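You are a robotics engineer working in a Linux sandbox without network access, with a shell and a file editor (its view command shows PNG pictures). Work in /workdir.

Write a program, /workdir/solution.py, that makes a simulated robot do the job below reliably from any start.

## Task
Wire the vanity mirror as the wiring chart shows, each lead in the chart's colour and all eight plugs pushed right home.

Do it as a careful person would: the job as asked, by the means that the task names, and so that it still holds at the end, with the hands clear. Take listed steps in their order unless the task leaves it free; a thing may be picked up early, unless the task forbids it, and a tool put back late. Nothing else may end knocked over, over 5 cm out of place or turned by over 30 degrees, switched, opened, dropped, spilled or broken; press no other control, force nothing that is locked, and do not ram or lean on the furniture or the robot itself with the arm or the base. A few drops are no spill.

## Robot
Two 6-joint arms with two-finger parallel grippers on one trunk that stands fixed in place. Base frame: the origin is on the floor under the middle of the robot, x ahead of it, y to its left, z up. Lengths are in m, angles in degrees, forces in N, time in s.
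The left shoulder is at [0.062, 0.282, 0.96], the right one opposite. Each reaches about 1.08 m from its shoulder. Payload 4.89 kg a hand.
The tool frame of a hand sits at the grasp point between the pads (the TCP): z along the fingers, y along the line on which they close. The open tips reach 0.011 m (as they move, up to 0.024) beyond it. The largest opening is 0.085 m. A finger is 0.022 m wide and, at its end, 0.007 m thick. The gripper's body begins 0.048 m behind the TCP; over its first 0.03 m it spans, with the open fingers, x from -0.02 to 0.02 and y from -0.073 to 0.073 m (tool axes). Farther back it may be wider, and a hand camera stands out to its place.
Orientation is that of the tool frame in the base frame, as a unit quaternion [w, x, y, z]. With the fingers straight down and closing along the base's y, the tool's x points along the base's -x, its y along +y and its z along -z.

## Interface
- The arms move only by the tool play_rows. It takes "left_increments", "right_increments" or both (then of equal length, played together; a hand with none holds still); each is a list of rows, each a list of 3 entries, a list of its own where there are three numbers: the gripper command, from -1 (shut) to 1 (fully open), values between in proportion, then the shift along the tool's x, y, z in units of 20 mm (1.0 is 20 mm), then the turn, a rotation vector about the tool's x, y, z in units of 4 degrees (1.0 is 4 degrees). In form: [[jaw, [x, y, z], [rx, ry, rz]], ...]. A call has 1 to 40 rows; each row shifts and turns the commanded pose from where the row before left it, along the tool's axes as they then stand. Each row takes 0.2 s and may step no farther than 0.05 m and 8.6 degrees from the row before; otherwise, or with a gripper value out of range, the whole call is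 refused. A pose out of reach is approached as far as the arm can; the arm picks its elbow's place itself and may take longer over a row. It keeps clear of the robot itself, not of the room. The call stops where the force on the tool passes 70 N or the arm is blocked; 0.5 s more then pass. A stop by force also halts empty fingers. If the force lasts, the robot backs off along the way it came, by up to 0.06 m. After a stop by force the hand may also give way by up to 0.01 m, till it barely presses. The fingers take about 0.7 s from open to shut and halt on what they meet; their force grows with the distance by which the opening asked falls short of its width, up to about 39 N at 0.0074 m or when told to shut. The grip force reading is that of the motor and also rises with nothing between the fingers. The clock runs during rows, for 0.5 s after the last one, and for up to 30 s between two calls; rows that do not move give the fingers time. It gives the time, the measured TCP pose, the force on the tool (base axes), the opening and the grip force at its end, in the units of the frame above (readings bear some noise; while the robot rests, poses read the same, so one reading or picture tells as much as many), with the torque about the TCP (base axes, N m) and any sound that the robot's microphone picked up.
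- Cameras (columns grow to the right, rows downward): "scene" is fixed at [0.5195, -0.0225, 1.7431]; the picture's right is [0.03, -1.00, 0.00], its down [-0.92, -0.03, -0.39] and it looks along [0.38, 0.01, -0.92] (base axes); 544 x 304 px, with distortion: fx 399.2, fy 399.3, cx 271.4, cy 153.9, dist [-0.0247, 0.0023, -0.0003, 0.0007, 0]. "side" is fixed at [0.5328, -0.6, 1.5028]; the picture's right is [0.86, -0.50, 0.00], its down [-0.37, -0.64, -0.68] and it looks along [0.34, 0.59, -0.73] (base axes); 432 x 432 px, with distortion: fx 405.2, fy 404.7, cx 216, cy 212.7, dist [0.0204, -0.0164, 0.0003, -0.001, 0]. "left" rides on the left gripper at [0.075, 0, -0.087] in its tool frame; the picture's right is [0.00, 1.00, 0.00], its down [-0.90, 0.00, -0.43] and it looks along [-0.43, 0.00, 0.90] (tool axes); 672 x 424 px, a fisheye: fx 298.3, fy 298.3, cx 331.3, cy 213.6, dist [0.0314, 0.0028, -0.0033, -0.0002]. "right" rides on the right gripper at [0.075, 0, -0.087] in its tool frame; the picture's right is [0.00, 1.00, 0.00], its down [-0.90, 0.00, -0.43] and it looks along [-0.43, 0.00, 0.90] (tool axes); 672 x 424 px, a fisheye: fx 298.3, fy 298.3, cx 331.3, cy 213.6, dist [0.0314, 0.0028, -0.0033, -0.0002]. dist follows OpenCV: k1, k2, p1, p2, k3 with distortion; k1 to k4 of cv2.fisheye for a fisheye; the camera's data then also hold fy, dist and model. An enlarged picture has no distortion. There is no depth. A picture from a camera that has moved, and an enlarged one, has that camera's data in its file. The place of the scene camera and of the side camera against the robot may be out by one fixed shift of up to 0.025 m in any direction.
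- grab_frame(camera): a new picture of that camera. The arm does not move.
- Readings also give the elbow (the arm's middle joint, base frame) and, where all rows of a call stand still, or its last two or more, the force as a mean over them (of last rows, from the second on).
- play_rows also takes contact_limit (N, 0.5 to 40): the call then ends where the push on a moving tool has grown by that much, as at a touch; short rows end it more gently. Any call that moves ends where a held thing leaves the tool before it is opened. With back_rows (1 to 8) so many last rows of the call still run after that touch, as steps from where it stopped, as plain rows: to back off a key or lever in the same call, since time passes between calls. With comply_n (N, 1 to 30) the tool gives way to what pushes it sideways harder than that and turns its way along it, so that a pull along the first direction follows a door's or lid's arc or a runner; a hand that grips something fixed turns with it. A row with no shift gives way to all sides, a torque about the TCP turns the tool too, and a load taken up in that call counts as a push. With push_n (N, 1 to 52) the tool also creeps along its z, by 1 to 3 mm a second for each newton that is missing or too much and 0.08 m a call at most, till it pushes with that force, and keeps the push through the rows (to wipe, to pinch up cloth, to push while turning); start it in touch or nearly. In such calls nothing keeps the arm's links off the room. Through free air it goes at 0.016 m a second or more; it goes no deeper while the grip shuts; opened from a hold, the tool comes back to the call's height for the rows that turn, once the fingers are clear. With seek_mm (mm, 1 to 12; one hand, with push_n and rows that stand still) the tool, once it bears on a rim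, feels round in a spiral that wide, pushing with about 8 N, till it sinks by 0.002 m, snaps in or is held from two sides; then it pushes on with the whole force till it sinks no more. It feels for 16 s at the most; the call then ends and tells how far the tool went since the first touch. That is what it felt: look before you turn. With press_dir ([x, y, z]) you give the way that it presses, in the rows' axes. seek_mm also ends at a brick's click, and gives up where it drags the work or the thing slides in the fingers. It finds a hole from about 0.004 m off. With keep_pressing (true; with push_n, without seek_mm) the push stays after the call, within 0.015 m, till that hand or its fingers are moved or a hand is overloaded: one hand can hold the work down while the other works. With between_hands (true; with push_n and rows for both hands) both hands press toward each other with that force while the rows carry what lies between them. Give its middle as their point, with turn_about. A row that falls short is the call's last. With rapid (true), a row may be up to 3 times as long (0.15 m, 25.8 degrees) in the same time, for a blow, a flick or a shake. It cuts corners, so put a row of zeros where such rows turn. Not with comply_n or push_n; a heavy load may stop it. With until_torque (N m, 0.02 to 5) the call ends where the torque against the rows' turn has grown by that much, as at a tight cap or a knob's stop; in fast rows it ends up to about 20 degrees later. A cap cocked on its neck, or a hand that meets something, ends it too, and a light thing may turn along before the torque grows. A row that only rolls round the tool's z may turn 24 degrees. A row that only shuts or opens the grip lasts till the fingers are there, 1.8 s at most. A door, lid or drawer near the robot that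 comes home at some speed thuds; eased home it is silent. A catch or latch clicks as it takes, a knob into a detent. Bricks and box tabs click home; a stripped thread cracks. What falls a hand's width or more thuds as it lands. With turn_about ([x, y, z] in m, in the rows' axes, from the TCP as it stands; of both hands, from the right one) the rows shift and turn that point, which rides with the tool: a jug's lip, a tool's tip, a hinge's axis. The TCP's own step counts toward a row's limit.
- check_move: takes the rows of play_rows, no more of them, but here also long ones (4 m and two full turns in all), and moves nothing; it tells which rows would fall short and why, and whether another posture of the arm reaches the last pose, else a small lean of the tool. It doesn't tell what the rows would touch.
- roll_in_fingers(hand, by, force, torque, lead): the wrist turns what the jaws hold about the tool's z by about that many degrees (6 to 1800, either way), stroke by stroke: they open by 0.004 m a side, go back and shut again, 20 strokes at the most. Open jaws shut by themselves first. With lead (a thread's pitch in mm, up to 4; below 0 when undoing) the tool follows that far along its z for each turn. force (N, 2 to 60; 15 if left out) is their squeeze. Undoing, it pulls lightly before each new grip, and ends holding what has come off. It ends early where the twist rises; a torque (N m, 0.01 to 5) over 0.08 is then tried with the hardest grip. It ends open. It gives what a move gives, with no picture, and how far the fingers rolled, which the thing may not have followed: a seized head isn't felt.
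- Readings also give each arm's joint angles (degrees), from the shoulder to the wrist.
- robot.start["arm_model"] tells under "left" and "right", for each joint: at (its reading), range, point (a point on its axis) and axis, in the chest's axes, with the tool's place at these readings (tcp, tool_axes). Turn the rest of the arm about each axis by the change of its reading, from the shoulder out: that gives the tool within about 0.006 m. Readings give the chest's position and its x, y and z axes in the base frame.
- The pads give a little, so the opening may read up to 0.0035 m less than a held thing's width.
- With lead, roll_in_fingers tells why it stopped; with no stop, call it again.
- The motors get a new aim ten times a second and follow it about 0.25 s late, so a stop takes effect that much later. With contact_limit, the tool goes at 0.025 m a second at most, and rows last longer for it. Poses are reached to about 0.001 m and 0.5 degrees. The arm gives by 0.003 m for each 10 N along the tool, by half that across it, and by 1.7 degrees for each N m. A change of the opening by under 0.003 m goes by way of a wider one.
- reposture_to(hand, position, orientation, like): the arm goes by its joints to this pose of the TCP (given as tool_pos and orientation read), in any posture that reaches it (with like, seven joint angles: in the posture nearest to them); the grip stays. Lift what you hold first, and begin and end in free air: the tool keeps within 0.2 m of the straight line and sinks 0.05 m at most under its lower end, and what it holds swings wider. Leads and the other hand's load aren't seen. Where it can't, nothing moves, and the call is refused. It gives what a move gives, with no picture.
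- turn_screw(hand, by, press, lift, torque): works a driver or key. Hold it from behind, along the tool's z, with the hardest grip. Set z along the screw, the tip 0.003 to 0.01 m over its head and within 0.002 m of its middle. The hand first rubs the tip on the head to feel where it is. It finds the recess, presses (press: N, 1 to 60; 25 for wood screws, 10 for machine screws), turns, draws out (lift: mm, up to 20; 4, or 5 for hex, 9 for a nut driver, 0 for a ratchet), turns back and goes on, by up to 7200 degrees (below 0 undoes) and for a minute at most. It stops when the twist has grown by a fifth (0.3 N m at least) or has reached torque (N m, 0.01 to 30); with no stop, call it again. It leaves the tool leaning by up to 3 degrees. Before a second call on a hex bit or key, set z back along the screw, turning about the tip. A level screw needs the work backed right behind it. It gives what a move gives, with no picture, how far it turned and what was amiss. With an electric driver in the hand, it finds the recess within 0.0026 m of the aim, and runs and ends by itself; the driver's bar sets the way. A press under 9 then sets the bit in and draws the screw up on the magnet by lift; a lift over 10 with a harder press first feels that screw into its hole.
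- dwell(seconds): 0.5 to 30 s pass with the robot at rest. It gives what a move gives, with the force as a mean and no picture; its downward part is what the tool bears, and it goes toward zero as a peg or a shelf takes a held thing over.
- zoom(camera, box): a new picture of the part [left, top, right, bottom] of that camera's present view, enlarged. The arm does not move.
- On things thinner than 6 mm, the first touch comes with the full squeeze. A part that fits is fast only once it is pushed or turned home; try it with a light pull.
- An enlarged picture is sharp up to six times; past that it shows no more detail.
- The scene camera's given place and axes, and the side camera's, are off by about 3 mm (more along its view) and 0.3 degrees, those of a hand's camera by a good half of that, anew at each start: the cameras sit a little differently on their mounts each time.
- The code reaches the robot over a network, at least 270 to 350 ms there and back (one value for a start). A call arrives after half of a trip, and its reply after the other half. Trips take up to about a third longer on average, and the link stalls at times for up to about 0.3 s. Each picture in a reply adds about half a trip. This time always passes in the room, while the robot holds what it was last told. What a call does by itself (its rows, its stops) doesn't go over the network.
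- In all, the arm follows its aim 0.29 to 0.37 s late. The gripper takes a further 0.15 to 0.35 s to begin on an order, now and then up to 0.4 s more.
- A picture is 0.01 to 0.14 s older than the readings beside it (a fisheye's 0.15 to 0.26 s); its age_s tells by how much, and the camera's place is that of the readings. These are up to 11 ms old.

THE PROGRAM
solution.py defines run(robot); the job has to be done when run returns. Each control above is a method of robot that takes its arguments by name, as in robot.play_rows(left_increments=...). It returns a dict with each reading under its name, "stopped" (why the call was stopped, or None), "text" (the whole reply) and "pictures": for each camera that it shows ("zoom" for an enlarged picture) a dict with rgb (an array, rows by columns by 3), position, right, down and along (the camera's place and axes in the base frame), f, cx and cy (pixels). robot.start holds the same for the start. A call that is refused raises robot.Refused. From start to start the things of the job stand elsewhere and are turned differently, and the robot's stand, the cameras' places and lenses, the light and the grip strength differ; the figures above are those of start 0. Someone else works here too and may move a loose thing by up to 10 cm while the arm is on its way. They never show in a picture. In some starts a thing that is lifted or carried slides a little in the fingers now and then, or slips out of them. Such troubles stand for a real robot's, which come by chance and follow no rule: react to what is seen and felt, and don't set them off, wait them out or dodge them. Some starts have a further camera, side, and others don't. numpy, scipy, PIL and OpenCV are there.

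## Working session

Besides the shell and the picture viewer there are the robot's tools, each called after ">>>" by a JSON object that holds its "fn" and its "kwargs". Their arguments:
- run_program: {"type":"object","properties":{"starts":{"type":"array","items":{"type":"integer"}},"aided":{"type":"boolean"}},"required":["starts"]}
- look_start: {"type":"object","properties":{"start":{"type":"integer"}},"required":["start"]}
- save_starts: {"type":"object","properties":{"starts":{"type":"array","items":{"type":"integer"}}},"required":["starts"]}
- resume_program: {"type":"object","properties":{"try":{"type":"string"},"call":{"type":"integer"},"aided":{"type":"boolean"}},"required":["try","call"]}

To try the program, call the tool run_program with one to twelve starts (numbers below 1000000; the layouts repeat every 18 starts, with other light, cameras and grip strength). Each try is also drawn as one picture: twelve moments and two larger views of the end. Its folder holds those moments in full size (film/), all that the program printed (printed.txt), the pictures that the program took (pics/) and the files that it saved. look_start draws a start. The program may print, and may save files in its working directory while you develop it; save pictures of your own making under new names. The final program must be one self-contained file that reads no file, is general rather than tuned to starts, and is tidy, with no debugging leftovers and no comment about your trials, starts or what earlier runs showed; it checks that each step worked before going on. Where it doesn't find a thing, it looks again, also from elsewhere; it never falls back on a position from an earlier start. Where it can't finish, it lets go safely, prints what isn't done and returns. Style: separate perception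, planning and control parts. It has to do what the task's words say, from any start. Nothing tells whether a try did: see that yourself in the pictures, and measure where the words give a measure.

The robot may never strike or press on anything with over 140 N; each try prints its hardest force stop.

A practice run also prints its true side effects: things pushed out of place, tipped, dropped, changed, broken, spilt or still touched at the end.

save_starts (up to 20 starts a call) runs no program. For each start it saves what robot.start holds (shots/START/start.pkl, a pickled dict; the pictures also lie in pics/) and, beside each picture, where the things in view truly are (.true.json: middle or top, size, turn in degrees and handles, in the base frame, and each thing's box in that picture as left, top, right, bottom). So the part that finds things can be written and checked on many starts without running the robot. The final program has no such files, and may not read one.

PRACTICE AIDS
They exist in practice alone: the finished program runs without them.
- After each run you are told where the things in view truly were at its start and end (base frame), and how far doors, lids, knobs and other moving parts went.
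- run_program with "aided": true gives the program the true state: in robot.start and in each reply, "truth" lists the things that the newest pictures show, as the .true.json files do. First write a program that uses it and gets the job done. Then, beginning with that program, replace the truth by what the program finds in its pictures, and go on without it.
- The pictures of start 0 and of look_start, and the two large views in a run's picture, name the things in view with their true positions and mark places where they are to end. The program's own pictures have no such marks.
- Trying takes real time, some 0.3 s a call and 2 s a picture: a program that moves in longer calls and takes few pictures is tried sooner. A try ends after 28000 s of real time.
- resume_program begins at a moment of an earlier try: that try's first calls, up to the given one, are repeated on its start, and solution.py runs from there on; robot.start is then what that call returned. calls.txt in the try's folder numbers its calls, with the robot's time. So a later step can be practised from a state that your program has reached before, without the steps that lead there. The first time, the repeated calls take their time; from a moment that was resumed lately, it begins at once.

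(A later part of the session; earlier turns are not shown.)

View /workdir/dev/m0.png

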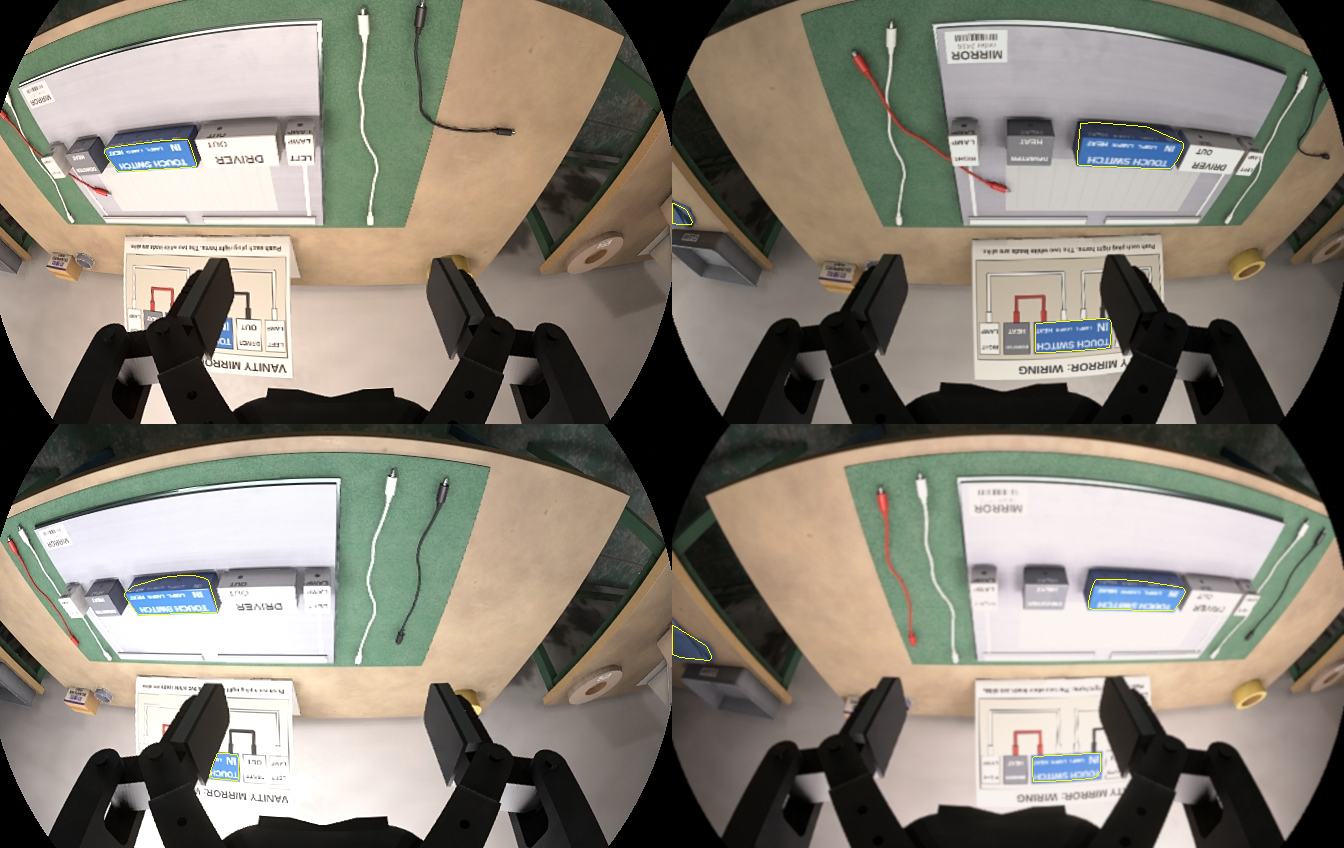

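```bash
cd /workdir; wc -l src/*.py; cat dev/mk.sh; cat src/a_head.py src/b_data.py src/c_geom.py
```

```text
   15 src/a_head.py
   49 src/b_data.py
  142 src/c_geom.py
  211 src/d_mirror.py
  222 src/e_plug.py
  205 src/f_plan.py
  105 src/g_control.py
  397 src/h_job.py
 1346 total
#!/bin/bash
cd /workdir; cat src/*.py dev/devtail.py $1 > solution.py; python -c "import ast;ast.parse(open('solution.py').read())"; python -m pyflakes solution.py 2>/dev/null; wc -l solution.py
"""Wire the vanity mirror: four leads, eight barrel plugs.

Parts: data of the product and the hand, geometry, perception (pictures to poses),
planning (poses to grasps and routes), control (routes to motion), and the job.
Lengths are in m and angles in degrees.
"""
import copy
import itertools
from dataclasses import dataclass

import cv2
import numpy as np
from scipy import ndimage, optimize
from scipy.spatial.transform import Rotation

# ----------------------------------------------------------------------------
# Data of the product and of the hand
# ----------------------------------------------------------------------------

SOCKETS = ("LEFT LAMP", "DRIVER OUT", "SWITCH IN", "SWITCH LAMP L", "SWITCH LAMP R", "SWITCH HEAT",
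           "DEMISTER HEAT", "RIGHT LAMP")           # as they stand on the mirror and the chart, left to right
SWITCH = (2, 3, 4, 5)
SWITCH_SIZE = np.array([0.060, 0.148, 0.040])
SOCKET_RADIUS = 0.0032


@dataclass(frozen=True)
class Lead:
    colour: str
    inner: int          # its socket on the switch
    outer: int          # its other socket
    length: float       # from plug to plug

    @property
    def sockets(self):
        return self.inner, self.outer

    @property
    def side(self):
        return 1 if self.outer < self.inner else -1


WIRING = (Lead("black", 2, 1, 0.28), Lead("red", 5, 6, 0.28), Lead("white", 3, 0, 0.35), Lead("white", 4, 7, 0.35))

# The mirror's frame: origin in the middle of the row of sockets; u into the sockets, v to the left.
SOCKET_V = np.array([0.225, 0.116, 0.054, 0.018, -0.018, -0.054, -0.140, -0.225])
PLATE_U, PLATE_HALF_V, BOX_DEPTH = (-0.130, 0.240), 0.255, 0.060
MAT_Z, PLATE_Z, BOX_Z = -0.0313, -0.0174, 0.0225
FACE_U = 0.0007                                     # the sockets' rims stand a little proud of the boxes

# A plug, along its axis from the middle of its body toward the pin.
BODY_RADIUS, BODY_HALF = 0.006, 0.012
PIN_RADIUS, PIN_END = 0.0025, 0.022
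SLEEVE_RADII, SLEEVE_END = (0.004, 0.0027), -0.022
CABLE_RADIUS = 0.002
HOME_U = FACE_U - BODY_HALF

CAMERA_AT = np.array([0.075, 0.0, -0.0874])         # in the tool frame
FULL_OPENING = 0.085
FINGER_HALF_WIDTH, FINGER_TIP = 0.011, 0.0235       # the tips of nearly shut fingers lie so far past the TCP
FINGER_THICKNESS = 0.007
SIDE_OF = {"left": 1, "right": -1}


# ----------------------------------------------------------------------------
# Geometry
# ----------------------------------------------------------------------------

UP = np.array([0.0, 0.0, 1.0])


def unit(v):
    return v / np.linalg.norm(v, axis=-1, keepdims=True)


def ramp(x, zero, one):
    return np.clip((x - zero) / (one - zero), 0.0, 1.0)


def heading(yaw, rise=0.0):
    """Unit vector with this compass angle and elevation."""
    y, r = np.radians([yaw, rise])
    return np.array([np.cos(y) * np.cos(r), np.sin(y) * np.cos(r), np.sin(r)])


def yaw_of(v):
    return float(np.degrees(np.arctan2(v[1], v[0])))


def rise_of(v):
    return float(np.degrees(np.arctan2(v[2], np.hypot(v[0], v[1]))))


def near_angle(angle, reference):
    """The same direction as angle, written within half a turn of reference."""
    return reference + (angle - reference + 180.0) % 360.0 - 180.0


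@dataclass
class Pose:
    """A tool pose with a level closing line.

    At pitch 0 the fingers point down and the camera looks toward the heading yaw;
    a positive pitch swings the fingers that way. yaw counts on past half a turn.
    """
    p: np.ndarray
    yaw: float
    pitch: float

    @property
    def R(self):
        along = heading(self.yaw, self.pitch - 90.0)
        closing = heading(self.yaw + 90.0)
        return np.column_stack([np.cross(closing, along), closing, along])

    def shifted(self, by):
        return Pose(self.p + by, self.yaw, self.pitch)

    def at_height(self, z):
        return Pose(np.array([self.p[0], self.p[1], z]), self.yaw, self.pitch)

    def toward(self, other, share):
        return Pose(self.p + share * (other.p - self.p), self.yaw + share * (other.yaw - self.yaw),
                    self.pitch + share * (other.pitch - self.pitch))


def pose_placing(tool_point, place, yaw, pitch):
    """The pose that brings a point of the tool frame to a place."""
    pose = Pose(np.zeros(3), yaw, pitch)
    return pose.shifted(place - pose.R @ tool_point)


class View:
    """A picture and the camera that took it. Rows of axes: right, down, along."""

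    def __init__(self, picture):
        self.rgb = picture["rgb"]
        self.position = np.array(picture["position"], float)
        self.axes = np.array([picture[k] for k in ("right", "down", "along")], float)
        self.focal = np.array([picture["f"], picture.get("fy", picture["f"])], float)
        self.centre = np.array([picture["cx"], picture["cy"]], float)
        self.fisheye = np.array(picture["dist"], float) if picture.get("model") == "fisheye" else None

    def corrected(self, mount):
        """This view with its camera shifted and turned (radians) along its own axes."""
        view = copy.copy(self)
        view.position = self.position + mount[:3] @ self.axes
        view.axes = Rotation.from_rotvec(mount[3:]).as_matrix().T @ self.axes
        return view

    def local(self, points):
        return (points - self.position) @ self.axes.T

    def pixels(self, local):
        if self.fisheye is None:
            return local[..., :2] / np.maximum(local[..., 2:], 1e-6) * self.focal + self.centre
        radius = np.maximum(np.hypot(local[..., 0], local[..., 1]), 1e-9)
        angle = np.arctan2(radius, local[..., 2])
        bent = angle * np.polyval([*self.fisheye[::-1], 1.0], angle ** 2)
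        return local[..., :2] * (bent / radius)[..., None] * self.focal + self.centre

    def project(self, points):
        return self.pixels(self.local(points))

    def rays(self, pixels):
        flat = (np.asarray(pixels, float) - self.centre) / self.focal
        if self.fisheye is not None:
            flat = cv2.fisheye.undistortPoints(flat.reshape(1, -1, 2), np.eye(3), self.fisheye).reshape(flat.shape)
        return unit(np.concatenate([flat, np.ones(flat.shape[:-1] + (1,))], -1) @ self.axes)

    def on_plane(self, pixels, point, normal):
        rays = self.rays(pixels)
        return self.position + rays * (((point - self.position) @ normal) / (rays @ normal))[..., None]

    def shows(self, points, margin=2.0):
        pixels = self.project(points)
        size = np.array(self.rgb.shape[1::-1])
        return np.all((pixels >= margin) & (pixels <= size - 1 - margin), -1) & (self.local(points)[..., 2] > 0)

    def shows_past_fingers(self, points):
        """Whether the points are in the picture and not behind the open gripper."""
        x, y, z = np.moveaxis(self.local(points), -1, 0)
        return self.shows(points) & ((y < 0.12 * z) | ((np.abs(x) < 0.28 * z) & (y < 0.55 * z)))

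    def sample(self, points, image=None):
        """The picture (or an image of its size) at a grid of points."""
        pixels = self.project(points).astype(np.float32)
        return cv2.remap(self.rgb if image is None else image, pixels[..., 0], pixels[..., 1],
                         cv2.INTER_LINEAR, borderMode=cv2.BORDER_REPLICATE)


def grid(centre, across, down, width, height, step):
    """Points of a flat patch, as rows by columns by 3."""
    columns = np.arange(-width / 2, width / 2 + step / 2, step)
    rows = np.arange(-height / 2, height / 2 + step / 2, step)
    return centre + columns[None, :, None] * across + rows[:, None, None] * down


def triangulate(origins, rays):
    """The point nearest to these rays, and its largest distance from one."""
    origins, rays = np.array(origins), np.array(rays)
    across = np.eye(3) - rays[:, :, None] * rays[:, None, :]
    point = np.linalg.solve(across.sum(0) + 1e-9 * np.eye(3), np.einsum("nij,nj->i", across, origins))
    return point, np.linalg.norm(np.cross(point - origins, rays), axis=1).max()
```

```bash
cd /workdir; cat src/d_mirror.py
```

```text
# ----------------------------------------------------------------------------
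# Perception: the mirror and its sockets
# ----------------------------------------------------------------------------

@dataclass
class Mirror:
    origin: np.ndarray
    yaw: float

    @property
    def u(self):
        return heading(self.yaw)

    @property
    def v(self):
        return heading(self.yaw + 90.0)

    def point(self, u, v, z=0.0):
        return self.origin + u * self.u + v * self.v + z * UP

    def local(self, points):
        return (points - self.origin) @ np.column_stack([self.u, self.v, UP])

    def socket(self, index):
        return self.point(0.0, SOCKET_V[index])

    def nudged(self, index, by):
        """This mirror, slid and turned as by a push that moves one socket so far along u."""
        v, gyration = SOCKET_V[index], 0.2
        share = by / (gyration ** 2 + v ** 2)
        return Mirror(self.origin + share * gyration ** 2 * self.u, self.yaw - float(np.degrees(share * v)))

    def surface(self, points, margin=0.0):
        """Height of the mat, the mirror's back or a box under these points, grown by a margin."""
        local = self.local(points)
        u, v = local[..., 0], np.abs(local[..., 1])
        plate = (u > PLATE_U[0] - margin) & (u < PLATE_U[1] + margin) & (v < PLATE_HALF_V + margin)
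        boxes = (u > -margin) & (u < BOX_DEPTH + margin) & (v < PLATE_HALF_V - 0.01 + margin)
        return self.origin[2] + np.where(boxes, BOX_Z, np.where(plate, PLATE_Z, MAT_Z))


def blue_patches(view):
    """Convex outlines of the larger strongly blue patches of a picture."""
    r, g, b = np.moveaxis(cv2.GaussianBlur(view.rgb, (0, 0), 0.7).astype(np.float32) + 8.0, -1, 0)
    mask = ((b > 1.55 * r) & (b > 1.2 * g) & (b > 35)).astype(np.uint8)
    mask = cv2.morphologyEx(mask, cv2.MORPH_CLOSE, np.ones((5, 5), np.uint8))
    outlines = cv2.findContours(mask, cv2.RETR_EXTERNAL, cv2.CHAIN_APPROX_NONE)[0]
    hulls = [cv2.convexHull(o)[:, 0].astype(np.float32) for o in outlines if cv2.contourArea(o) > 250]
    return sorted(hulls, key=cv2.contourArea, reverse=True)[:6]


def find_switches(views):
    """Rough mirrors from the blue touch switch in two overviews; the lowest first, as the chart shows one too."""
    corners = np.array(list(itertools.product((0, 1), (-0.5, 0.5), (-0.5, 0.5)))) * SWITCH_SIZE
    corners[:, 2] += (BOX_Z + PLATE_Z) / 2
    compass = np.array([heading(a)[:2] for a in range(0, 360, 20)]).T

    def misfit(x, hulls):
        box = x[:3] + corners @ Rotation.from_euler("z", x[3]).as_matrix().T
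        return np.concatenate([(view.project(box) @ compass).max(0) - (hull @ compass).max(0)
                               for view, hull in zip(views, hulls)])

    found = []
    for hulls in itertools.product(*[blue_patches(view) for view in views]):
        rays = [view.rays((hull.min(0) + hull.max(0)) / 2) for view, hull in zip(views, hulls)]
        middle, miss = triangulate([view.position for view in views], rays)
        if miss > 0.02 or (middle - views[0].position) @ rays[0] < 0.1:
            continue
        fit = optimize.least_squares(misfit, [*middle - [0.03, 0, 0], 0.0], args=(hulls,), loss="soft_l1", x_scale=0.01)
        if np.abs(fit.fun).mean() < 6.0 and abs(fit.x[3]) < 1.0:
            found.append(Mirror(fit.x[:3], float(np.degrees(fit.x[3]))))
    return sorted(found, key=lambda mirror: mirror.origin[2])


def back_colour(views, mirror):
    """The colour in which a camera sees the mirror's bare back: its reference for all other colours."""
    points = grid(mirror.point(-0.06, 0.0, PLATE_Z), mirror.u, mirror.v, 0.06, 0.32, 0.004)
    return np.median(np.concatenate([view.sample(points)[view.shows_past_fingers(points)] for view in views]), 0)


WHITE_WARMTH = 0.1


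def tones(rgb, reference):
    """Lightness, greenness and warmth against the reference colour. What is overexposed counts as white."""
    r, g, b = np.moveaxis(np.log((rgb.astype(np.float32) + 10) / (reference.astype(np.float32) + 10)), -1, 0)
    burnt = (ramp(rgb.max(-1), 246.0, 253.0) * (rgb.min(-1) > 200)).astype(np.float32)
    return np.stack([(r + g + b) / 3, g - (r + b) / 2, r - b + burnt * (WHITE_WARMTH - (r - b))], -1)


def align_plate(views, mirror):
    """A rough mirror, turned and shifted until the colour of its back ends at its outline."""
    (front, rear), half = PLATE_U, PLATE_HALF_V
    rim = np.array([(u, v, way, 0.0) for u, way in ((front, -1.0), (rear, 1.0)) for v in np.linspace(-half, half, 25)]
                   + [(u, way * half, 0.0, way) for way in (-1.0, 1.0) for u in np.linspace(front, rear, 19)])
    tints = [tones(cv2.GaussianBlur(view.rgb, (0, 0), 1.0), back_colour(views, mirror))[..., 1:] for view in views]
    foreign = [ramp(np.abs(tint) @ [2.0, 1.0], 0.15, 0.4).astype(np.float32) for tint in tints]

    def score(model, reach):
        inner, outer = (model.point(*(rim[:, :2] + way * reach * rim[:, 2:]).T[..., None], PLATE_Z)[None] for way in (-1, 1))
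        return sum(((view.sample(outer, image) - view.sample(inner, image)) * view.shows_past_fingers(outer)).sum()
                   for view, image in zip(views, foreign))

    for reach, shifts, turns in ((0.008, (-0.008, 0.0, 0.008), np.arange(-9.0, 9.1, 1.0)),
                                 (0.004, np.arange(-0.006, 0.0061, 0.002), np.arange(-1.2, 1.21, 0.3))):
        trials = (Mirror(mirror.point(u, v), mirror.yaw + turn) for u, v, turn in itertools.product(shifts, shifts, turns))
        mirror = max(trials, key=lambda model: score(model, reach))
    return mirror


def find_holes(view, mirror, v, width, height):
    """Dark discs of a socket's size on the boxes' fronts around v: (pixel, mirror v, mirror z, score)."""
    step = 0.00025
    points = grid(mirror.point(0.0, v), -mirror.v, -UP, width, height, step)
    value = view.sample(points).max(-1).astype(np.float32)
    light = cv2.GaussianBlur(np.log(value + 12.0), (0, 0), 1.0)
    angles = np.arange(16) * np.pi / 8

    def around(radius):
        return np.array([np.roll(light, (round(radius / step * np.sin(a)), round(radius / step * np.cos(a))), (0, 1))
                         for a in angles])

    inner = around(SOCKET_RADIUS - 0.001)
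    rim = np.maximum(around(SOCKET_RADIUS + 0.0004), around(SOCKET_RADIUS + 0.0009))
    score = np.sort(rim - inner, 0)[1] - np.abs(inner - light).mean(0)
    score[~view.shows(points, 14)] = 0
    score[:16], score[-16:], score[:, :16], score[:, -16:] = 0, 0, 0, 0
    peaks = (score > 0.1) & (score == cv2.dilate(score, np.ones((25, 25), np.uint8)))
    holes = []
    for row, column in np.argwhere(peaks):
        x, y = centre_of_disc(light, column, row, SOCKET_RADIUS / step)
        point = points[0, 0] - x * step * mirror.v - y * step * UP
        holes.append((view.project(point), *mirror.local(point)[1:], float(score[row, column])))
    return sorted(holes, key=lambda hole: -hole[3])


def centre_of_disc(light, x, y, radius):
    """The middle of a dark disc, from where its edge lies all round."""
    angles = np.arange(36)[:, None] * np.pi / 18
    radii = np.linspace(0.65, 1.3, 27) * radius
    basis = np.hstack([np.cos(angles), np.sin(angles), np.ones_like(angles)])
    for _ in range(3):
        profile = ndimage.map_coordinates(light, [y + radii * np.sin(angles), x + radii * np.cos(angles)], order=1)
        weight = np.maximum(np.gradient(profile, axis=1), 0) ** 3 + 1e-12
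        dx, dy, _ = np.linalg.lstsq(basis, (weight * radii).sum(1) / weight.sum(1), rcond=None)[0]
        x, y = x + dx, y + dy
    return x, y


def switch_holes(view, mirror):
    """The switch's four sockets, while the mirror is only roughly known: {socket: pixel}."""
    holes = sorted(find_holes(view, mirror, 0.0, 0.16, 0.05)[:9], key=lambda hole: -hole[1])
    best, best_score = {}, 0.0
    for four in itertools.combinations(holes, 4):
        places = np.array([hole[1:3] for hole in four])
        steps = np.diff(places, axis=0)
        even = np.abs(steps - steps.mean(0)).max() < 0.0015
        spaced = np.abs(steps - [SOCKET_V[SWITCH[1]] - SOCKET_V[SWITCH[0]], 0.0]).max() < 0.004
        score = sum(hole[3] for hole in four)
        if even and spaced and score > best_score:
            best, best_score = {index: hole[0] for index, hole in zip(SWITCH, four)}, score
    return best


def known_holes(view, mirror, indices, within):
    """Those sockets that are seen about where they are expected: {socket: pixel}."""
    size = 2 * within + 0.009
    found = {index: find_holes(view, mirror, SOCKET_V[index], size, size)
             for index in indices if view.shows(mirror.socket(index))}
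    return {index: holes[0][0] for index, holes in found.items() if holes}


def sight_socket(view, mirror, index):
    """A socket's place from one slanting view, or None. The mirror may have slid, but can hardly have risen."""
    for pixel in known_holes(view, mirror, [index], 0.006).values():
        height = mirror.local(view.on_plane(pixel, mirror.origin, mirror.u))[2]
        return view.on_plane(pixel, mirror.point(0.0, 0.0, np.clip(height, -0.0005, 0.0005)), UP)
    return None


def fit_mirror(mirror, sightings, mounts):
    """Fit the mirror, and each camera's seat on its mount, to sightings (hand, view, {socket: pixel}).

    A mount is a shift and a turn along the camera's axes. Returns the mirror, the mounts
    and the typical miss in metres.
    """
    hands = sorted({hand for hand, _, _ in sightings})
    spread = np.array([0.002] * 3 + [0.003] * 3)

    def unpack(x):
        seats = dict(mounts, **dict(zip(hands, x[4:].reshape(-1, 6))))
        return Mirror(mirror.origin + x[:3], mirror.yaw + float(np.degrees(x[3]))), seats

    def misses(model, seats):
        result = []
        for hand, view, holes in sightings:
            view = view.corrected(seats[hand])
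            for index, pixel in holes.items():
                local = view.local(model.socket(index))
                result.extend((view.pixels(local) - pixel) / view.focal * local[2])
        return np.array(result)

    def residuals(x):
        model, seats = unpack(x)
        return np.concatenate([misses(model, seats) / 0.00015, x[:4] / 0.05, *[seats[hand] / spread for hand in hands]])

    start = np.concatenate([np.zeros(4), *[mounts[hand] for hand in hands]])
    model, seats = unpack(optimize.least_squares(residuals, start, loss="soft_l1", x_scale=0.001).x)
    return model, seats, float(np.median(np.abs(misses(model, seats))))
```

```bash
cd /workdir; cat src/h_job.py
```

```text
# ----------------------------------------------------------------------------
# The job
# ----------------------------------------------------------------------------

PLUG_SCORE, SURE_SCORE, SEATED_SCORE, HELD_SCORE = 0.42, 0.56, 0.3, 0.35
HOME_GAP, ENTERED_GAP = 0.0013, 0.008       # from a plug's body to its socket
STEPS_PER_LEAD = 9
SOCKET_STANCES = ((0.02, 0.13, 0.0, 30.0, 0.22, 23.0), (0.16, 0.13, 0.0, 30.0, 0.22, 23.0),
                  (0.10, 0.09, -40.0, 20.0, 0.19, 27.0), (0.10, 0.09, 0.0, -5.0, 0.18, 42.0),
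                  (0.10, 0.09, 40.0, 20.0, 0.19, 27.0), (0.10, 0.09, 0.0, 45.0, 0.22, 15.0))    # v, half width, stance
SEARCH_SQUARES = ((0.03, 0.31, 0.5), (-0.02, 0.10, 0.5), (-0.06, 0.20, 0.24), (0.15, 0.15, 0.5), (0.03, 0.55, 0.5),
                  (-0.06, 0.04, 0.24))      # u, v toward the lead's side, size


class Job:
    def __init__(self, robot):
        self.arms = {hand: Arm(robot, hand) for hand in SIDE_OF}
        self.mounts = {hand: np.zeros(6) for hand in SIDE_OF}
        self.references = {}
        self.mirror = None
        self.working = None
        self.home = set()

    # -- moving about --

    @property
    def clear_height(self):
        return self.mirror.origin[2] + 0.085 if self.mirror else 0.0

    def park(self, arm):
        arm.aim_fingers(FULL_OPENING)
        arm.travel(Pose(np.array([0.5, 0.5 * arm.side, 1.05]), 0.0, 0.0), self.clear_height + 0.05)

    def take_arm(self, side):
        """The arm of this side, with the other one out of its way."""
        arm = self.arms["left" if side > 0 else "right"]
        if arm is not self.working:
            self.park(self.arms["right" if side > 0 else "left"])
            self.working = arm
        return arm

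    def look(self, arm, target, half_width, *stance):
        """An enlarged picture of a place, from the stance that view_pose takes."""
        pose = view_pose(arm.reach, target, *stance)
        if pose is None:
            raise Setback("a place cannot be looked at")
        arm.aim_fingers(FULL_OPENING)
        arm.travel(pose, self.clear_height - 0.02)
        return arm.zoom(target, half_width)

    def coloured(self, arm, view):
        return ColourView(view.corrected(self.mounts[arm.hand]), self.references[arm.hand])

    # -- the mirror --

    def locate_mirror(self):
        """Find the mirror, and with its empty sockets as marks, how each camera sits on its mount."""
        for x, y, z in ((0.66, 0.0, 1.05), (0.60, -0.12, 1.12), (0.60, 0.12, 1.12), (0.72, 0.0, 1.15)):
            if self.working:
                self.park(self.working)
                self.working = None
            for arm in sorted(self.arms.values(), key=lambda arm: -arm.side * y):
                arm.aim_fingers(FULL_OPENING)
                arm.travel(Pose(np.array([x, y + 0.22 * arm.side, z]), 0.0, 25.0), self.clear_height)
            for rough in find_switches([arm.picture() for arm in self.arms.values()])[:1]:
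                self.mirror = self.mirror or rough
                if self.measure_mirror(rough):
                    return
        raise Setback("the mirror was not found")

    def measure_mirror(self, mirror):
        """Refine a rough mirror with both cameras, and adopt it if the sockets that they see agree."""
        sightings, mounts, references = [], self.mounts, {}
        empty = [index for index in range(len(SOCKETS)) if index not in self.home]
        for side in (-1, 1):
            arm, views = self.take_arm(side), []
            for v, half_width, yaw, *stance in SOCKET_STANCES:
                view = self.look(arm, mirror.point(0.0, side * v), half_width, mirror.yaw + side * yaw, *stance)
                seen = view.corrected(mounts[arm.hand])
                if views:
                    holes = known_holes(seen, mirror, empty, 0.005 if sightings else 0.012)
                else:
                    holes = switch_holes(seen, mirror) or known_holes(seen, mirror, empty, 0.012)
                views.append(view)
                if holes:
                    sightings.append((arm.hand, view, holes))
                    mirror, mounts, miss = fit_mirror(mirror, sightings, mounts)
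            references[arm.hand] = back_colour(views[:2], mirror)
        if sum(len(holes) for _, _, holes in sightings) < 3 * max(len(empty), 1) or miss > 0.0005:
            return False
        self.mirror, self.mounts, self.references = mirror, mounts, references
        return True

    def shows_empty(self, arm, index):
        """Whether this socket is seen empty and where it is expected."""
        view = self.look(arm, self.mirror.socket(index), 0.04, self.mirror.yaw, 30.0, 0.22, 23.0)
        return bool(known_holes(view.corrected(self.mounts[arm.hand]), self.mirror, [index], 0.003))

    # -- finding plugs --

    def survey(self, arm, u, v, size):
        """A square of the table from above, and its middle."""
        target = self.mirror.point(u, v, MAT_Z)
        yaw = self.mirror.yaw - 90.0 * arm.side
        return self.coloured(arm, self.look(arm, target, size / 2, yaw, 0.0, 0.1 + 0.53 * size, 11.0)), target

    def free_plugs(self, arm, colour, u, v, size):
        """The plugs of a colour in a square that are in no socket, each confirmed in an enlarged picture."""
        view, centre = self.survey(arm, u, v, size)
        seated = [self.seated_plug(colour, index) for index in self.home]
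        spots = [spot for spot in distinct(spot_plugs(view, self.mirror, colour, centre, size))
                 if not any(map(spot.overlaps, seated))]
        plugs = [fit_lying(self.coloured(arm, arm.zoom(spot.centre, 0.06)), spot)
                 for spot in spots[:4] if spot.score > max(0.25, 0.6 * spots[0].score)]
        for plug in plugs: note("spot", colour, self.mirror.local(plug.centre), plug.yaw, plug.score)
        return [plug for plug in plugs if plug.score > PLUG_SCORE and not any(map(plug.overlaps, seated))]

    def find_ends(self, arm, lead, count):
        """Up to so many free plugs of a lead, the one nearer to the mirror's front and middle first."""
        outward = self.mirror.u + lead.side * self.mirror.v
        plugs = []
        for u, v, size in SEARCH_SQUARES:
            plugs += [plug for plug in self.free_plugs(arm, lead.colour, u, lead.side * v, size)
                      if lead.side * self.mirror.local(plug.centre)[1] > -0.15]
            plugs = distinct(plugs)[:count]
            sure = [plug for plug in plugs if plug.score > SURE_SCORE]
            if len(sure) == count or any(plug.axis @ outward < -0.5 for plug in sure):
                plugs = sure
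                break
        return sorted(plugs, key=lambda plug: plug.centre @ outward)

    def measure_plug(self, arm, rough, yaw):
        """A plug's pose from two close views."""
        if not arm.reach.allows(Pose(rough.centre + 0.03 * UP, yaw - 12.0 * np.sign(yaw), 15.0)):
            yaw -= 180.0 * round(yaw / 180.0)
        views = [self.coloured(arm, self.look(arm, rough.centre, 0.05, yaw, 10.0, 0.19, 12.0, aside)) for aside in (0.07, 0.0)]
        plug = fit_free(views, self.mirror, rough)
        note("measured", self.mirror.local(plug.centre), plug.yaw, rise_of(plug.axis), 0, plug.score)
        if plug.score < PLUG_SCORE:
            raise Setback(f"the {plug.colour} plug is not where it was seen")
        return plug

    def seated_plug(self, colour, index, gap=0.0):
        return Plug(colour, self.mirror.socket(index) + (HOME_U - gap) * self.mirror.u, self.mirror.u)

    def seat_gap(self, arm, colour, index):
        """How far a plug stands from home in this socket, seen from straight above; None if there is none in it."""
        guess = self.seated_plug(colour, index, 0.001)
        view = self.coloured(arm, self.look(arm, guess.centre, 0.04, self.mirror.yaw, 5.0, 0.19, -3.0))
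        plug = fit_plug([view], guess, (0.003, 0.001, 0.0, 1.0, 0.0), outline=SEATED_OUTLINE)
        u, v, _ = self.mirror.local(plug.centre)
        note("seat", SOCKETS[index], HOME_U - u, v - SOCKET_V[index], plug.score)
        in_line = abs(HOME_U - u) < ENTERED_GAP and abs(v - SOCKET_V[index]) < 0.003 and plug.axis @ self.mirror.u > 0.99
        return HOME_U - u if plug.score > SEATED_SCORE and in_line else None

    # -- handling plugs --

    def pick(self, arm, grasp):
        """Take hold of a plug; returns how it sits in the tool."""
        above = grasp.pose.shifted(0.018 * UP)
        arm.aim_fingers(grasp.opening)
        arm.go(above.at_height(max(arm.pose.p[2], above.p[2] + 0.02)))
        arm.go(above.shifted(0.02 * UP), step=0.02)
        arm.go(above, step=0.005, limit=8.0)
        arm.settle(above)
        if not arm.move(grasp.pose, step=0.003, limit=6.0):
            arm.settle(grasp.pose)
        short = arm.pose.p[2] - grasp.pose.p[2]
        if short > 0.004:
            raise Setback("something is under the fingers")
        held = grasp.held(arm.pose)
        arm.set_fingers(0.0)
        note("picked", arm.opening, short, arm.read("grasp_force"))
        self.check_hold(arm)
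        return held

    def check_hold(self, arm):
        if abs(arm.opening - 0.0115) > 0.002:
            raise Setback("the fingers do not hold a plug")

    def carry(self, arm, route):
        """Carry a plug along a route; where its lead catches on something, lift it over."""
        for goal in route:
            for lifts in itertools.count():
                stopped = arm.move(goal, step=0.01, turn=4.0, limit=7.0)
                self.check_hold(arm)
                if not stopped:
                    break
                note("snag", self.mirror.local(arm.pose.p), arm.read("force"), stopped[:60])
                if lifts == 3:
                    raise Setback("the lead is caught")
                arm.move(arm.pose.shifted(0.025 * UP - 0.01 * unit(goal.p - arm.pose.p)), step=0.01, limit=10.0)
                goal = goal.at_height(max(goal.p[2], arm.pose.p[2]))

    def put_down(self, arm):
        """Lower what the fingers hold until they touch something, and let go."""
        if arm.jaw == -1.0 and arm.opening > 0.002:
            tips = finger_points(arm.pose, arm.opening)
            drop = (tips[:, 2] - self.mirror.surface(tips)).min() - TIP_CLEARANCE
            arm.move(arm.pose.shifted(-max(drop, 0.0) * UP), step=0.004, limit=4.0)
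        self.let_go(arm)

    def let_go(self, arm):
        if arm.jaw == -1.0:
            arm.set_fingers(max(0.022, arm.opening + 0.008))
        if arm.pose.p[2] < self.clear_height:
            arm.move(arm.pose.at_height(self.clear_height), step=0.012)

    def sight_in_hand(self, arm, held, touched=None):
        """How the plug now sits in the fingers, and the picture that tells.

        One picture cannot tell a plug that has slid down from one that has slid back,
        unless the pin is known to have touched the box beside a socket.
        """
        guess = held.out_of_tool(arm.pose)
        view = self.coloured(arm, arm.zoom(guess.centre + 0.012 * guess.axis, 0.025))
        sight = unit(guess.centre + 0.015 * guess.axis - view.position)
        plug = fit_held(view, guess, unit(guess.axis - (guess.axis @ sight) * sight))
        if touched is not None:
            depth = (plug.centre + PIN_END * plug.axis - touched) @ self.mirror.u - FACE_U
            plug.centre = plug.centre - sight * depth / (sight @ self.mirror.u)
        note("in hand", (plug.centre - guess.centre), plug.score, touched is not None)
        if plug.score < HELD_SCORE:
            raise Setback("the plug does not sit right in the fingers")
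        return plug.into_tool(arm.pose), view

    def push(self, arm, held, socket):
        """Push a plug along its socket's axis till it bears; whether it snapped home, and whether its pin went in."""
        goal = pose_holding(held, socket + (HOME_U + 0.008) * self.mirror.u, self.mirror.yaw)
        arm.sounds = ""
        for limit in (15.0, 19.0):
            arm.move(goal, step=0.0007, limit=limit)
            gap = HOME_U - (held.out_of_tool(arm.pose).centre - socket) @ self.mirror.u
            note("pushed", limit, gap, arm.sounds, arm.opening)
            if "snap" in arm.sounds or gap > ENTERED_GAP:
                break
        return "snap" in arm.sounds, gap < ENTERED_GAP

    def insert(self, arm, held, index):
        """Line a held plug up with its socket by sight and push it in; whether it snapped home."""
        mirror = self.mirror
        standoff = pose_holding(held, mirror.socket(index) + STANDOFF_U * mirror.u, mirror.yaw)
        arm.go(standoff, step=0.005, limit=7.0)
        self.check_hold(arm)
        arm.settle(standoff)
        held, view = self.sight_in_hand(arm, held)
        socket = sight_socket(view, mirror, index)
        if socket is None:
            raise Setback(f"the socket {SOCKETS[index]} is not seen")
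        note("socket", socket - mirror.socket(index))
        for _ in range(3):
            before = pose_holding(held, socket - (PIN_END + 0.003) * mirror.u, mirror.yaw)
            arm.go(before, step=0.004, limit=12.0)
            arm.settle(before)
            snapped, entered = self.push(arm, held, socket)
            if snapped or entered:
                return snapped
            self.check_hold(arm)
            held, _ = self.sight_in_hand(arm, held, socket)
            arm.move(arm.pose.shifted(-0.004 * mirror.u), step=0.002)
        raise Setback(f"the plug did not go into {SOCKETS[index]}")

    def review(self, lead, indices, doubtful=False):
        """Look at these sockets of a lead, press home a plug that may stand proud, and note which are done."""
        arm = self.take_arm(lead.side)
        for index in indices:
            self.home.discard(index)
            gap, allowed = self.seat_gap(arm, lead.colour, index), HOME_GAP
            if gap is not None and (doubtful or gap > allowed):
                held = self.pick(arm, seated_grasp(self.seated_plug(lead.colour, index, gap)))
                self.push(arm, held, self.mirror.socket(index))
                self.let_go(arm)
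                gap, allowed = self.seat_gap(arm, lead.colour, index), 2 * HOME_GAP
            if gap is not None and gap <= allowed:
                self.home.add(index)
                if abs(gap) > HOME_GAP:
                    note("nudged", gap)
                    self.mirror = self.mirror.nudged(index, -gap)

    def take_stock(self, lead):
        """See what a lead's sockets hold; if one shows neither a plug nor its hole, find the mirror anew."""
        self.review(lead, lead.sockets)
        if not all(index in self.home or self.shows_empty(self.working, index) for index in lead.sockets):
            self.locate_mirror()
            self.review(lead, lead.sockets)

    # -- wiring --

    def plug_in(self, arm, planner, held, route):
        self.carry(arm, route)
        try:
            snapped = self.insert(arm, held, planner.index)
        except Setback:
            arm.move(arm.pose.shifted(-0.025 * self.mirror.u), step=0.004, limit=15.0)
            raise
        self.let_go(arm)
        self.review(planner.lead, [planner.index], doubtful=not snapped)
        if planner.index not in self.home:
            raise Setback(f"the plug is not home in {SOCKETS[planner.index]}")

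    def connect(self, arm, lead, plug):
        """Bring a plug into the lead's next socket, laying it down on the way if need be.

        Returns False if there is no way to take it.
        """
        planner = Planner(arm.reach, self.mirror, lead, self.home)
        for _ in range(3):
            plug = self.measure_plug(arm, plug, planner.natural_yaw(plug))
            direct = planner.connection(plug)
            plan = direct or planner.relaying(plug)
            if plan is None:
                return False
            grasp, route = plan
            note("plan", "direct" if direct else "relay", SOCKETS[planner.index], grasp.pose.yaw, grasp.pose.pitch, grasp.opening)
            held = self.pick(arm, grasp)
            if direct:
                self.plug_in(arm, planner, held, route)
                return True
            self.carry(arm, route)
            u, v, _ = self.mirror.local(held.out_of_tool(arm.pose).centre)
            self.put_down(arm)
            plugs = self.free_plugs(arm, lead.colour, u, v, 0.2)
            if not plugs:
                raise Setback(f"the {lead.colour} plug is not where it was laid")
            plug = max(plugs, key=lambda plug: plug.score - 2.0 * np.linalg.norm(plug.centre - self.mirror.point(u, v)))
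        return False

    def lay_anew(self, arm, lead):
        """Fetch a plug that is lost or cannot be taken: unplug the lead's other end, lift the lead and lay it in again."""
        index, = self.home.intersection(lead.sockets)
        planner = Planner(arm.reach, self.mirror, lead, self.home - {index})
        drawn_out = seated_grasp(self.seated_plug(lead.colour, index, HOME_U - STANDOFF_U))
        route = planner.route(drawn_out)
        if route is None:
            raise Setback(f"the {lead.colour} lead cannot be lifted")
        note("lay anew", SOCKETS[index])
        held = self.pick(arm, seated_grasp(self.seated_plug(lead.colour, index)))
        self.home.discard(index)
        arm.go(drawn_out.pose, step=0.002)
        self.plug_in(arm, planner, held, route)

    def advance(self, lead, setbacks):
        """Put in one more plug of a lead. After repeated setbacks it goes about it the other way."""
        arm = self.take_arm(lead.side)
        empty = [index for index in lead.sockets if index not in self.home]
        other_way = setbacks % 3 == 2
        ends = [] if other_way and len(empty) == 1 else self.find_ends(arm, lead, len(empty))
        if not any(self.connect(arm, lead, plug) for plug in (ends[::-1] if other_way else ends)):
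            if len(empty) == 2:
                raise Setback(f"no {lead.colour} plug can be found and taken")
            self.lay_anew(arm, lead)

    def wire_lead(self, lead):
        in_a_row = 0
        for _ in range(STEPS_PER_LEAD):
            try:
                if in_a_row:
                    self.take_stock(lead)
                if self.home.issuperset(lead.sockets):
                    return
                self.advance(lead, in_a_row)
                in_a_row = 0
            except Setback as setback:
                print(f"{SOCKETS[lead.inner]} to {SOCKETS[lead.outer]}: {setback}")
                in_a_row += 1
                self.put_down(self.take_arm(lead.side))

    def wire(self):
        self.locate_mirror()
        for _ in range(2):
            for lead in WIRING:
                self.wire_lead(lead)
            for lead in sorted(WIRING, key=lambda lead: lead.side):
                self.review(lead, lead.sockets)
            if len(self.home) == len(SOCKETS):
                break
        self.survey(self.working, -0.02, 0.03, 0.6)

    def withdraw(self):
        """Let go of anything that is held, and take the hands clear."""
        for arm in sorted(self.arms.values(), key=lambda arm: arm is not self.working):
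            try:
                self.put_down(arm)
                self.park(arm)
            except Setback as setback:
                print(f"While withdrawing: {setback}")


def run(robot):
    job = Job(robot)
    try:
        job.wire()
    except Setback as setback:
        print(f"Giving up: {setback}")
    job.withdraw()
    missing = [name for index, name in enumerate(SOCKETS) if index not in job.home]
    print("Not plugged in: " + ", ".join(missing) if missing else "All eight plugs are home.")
```

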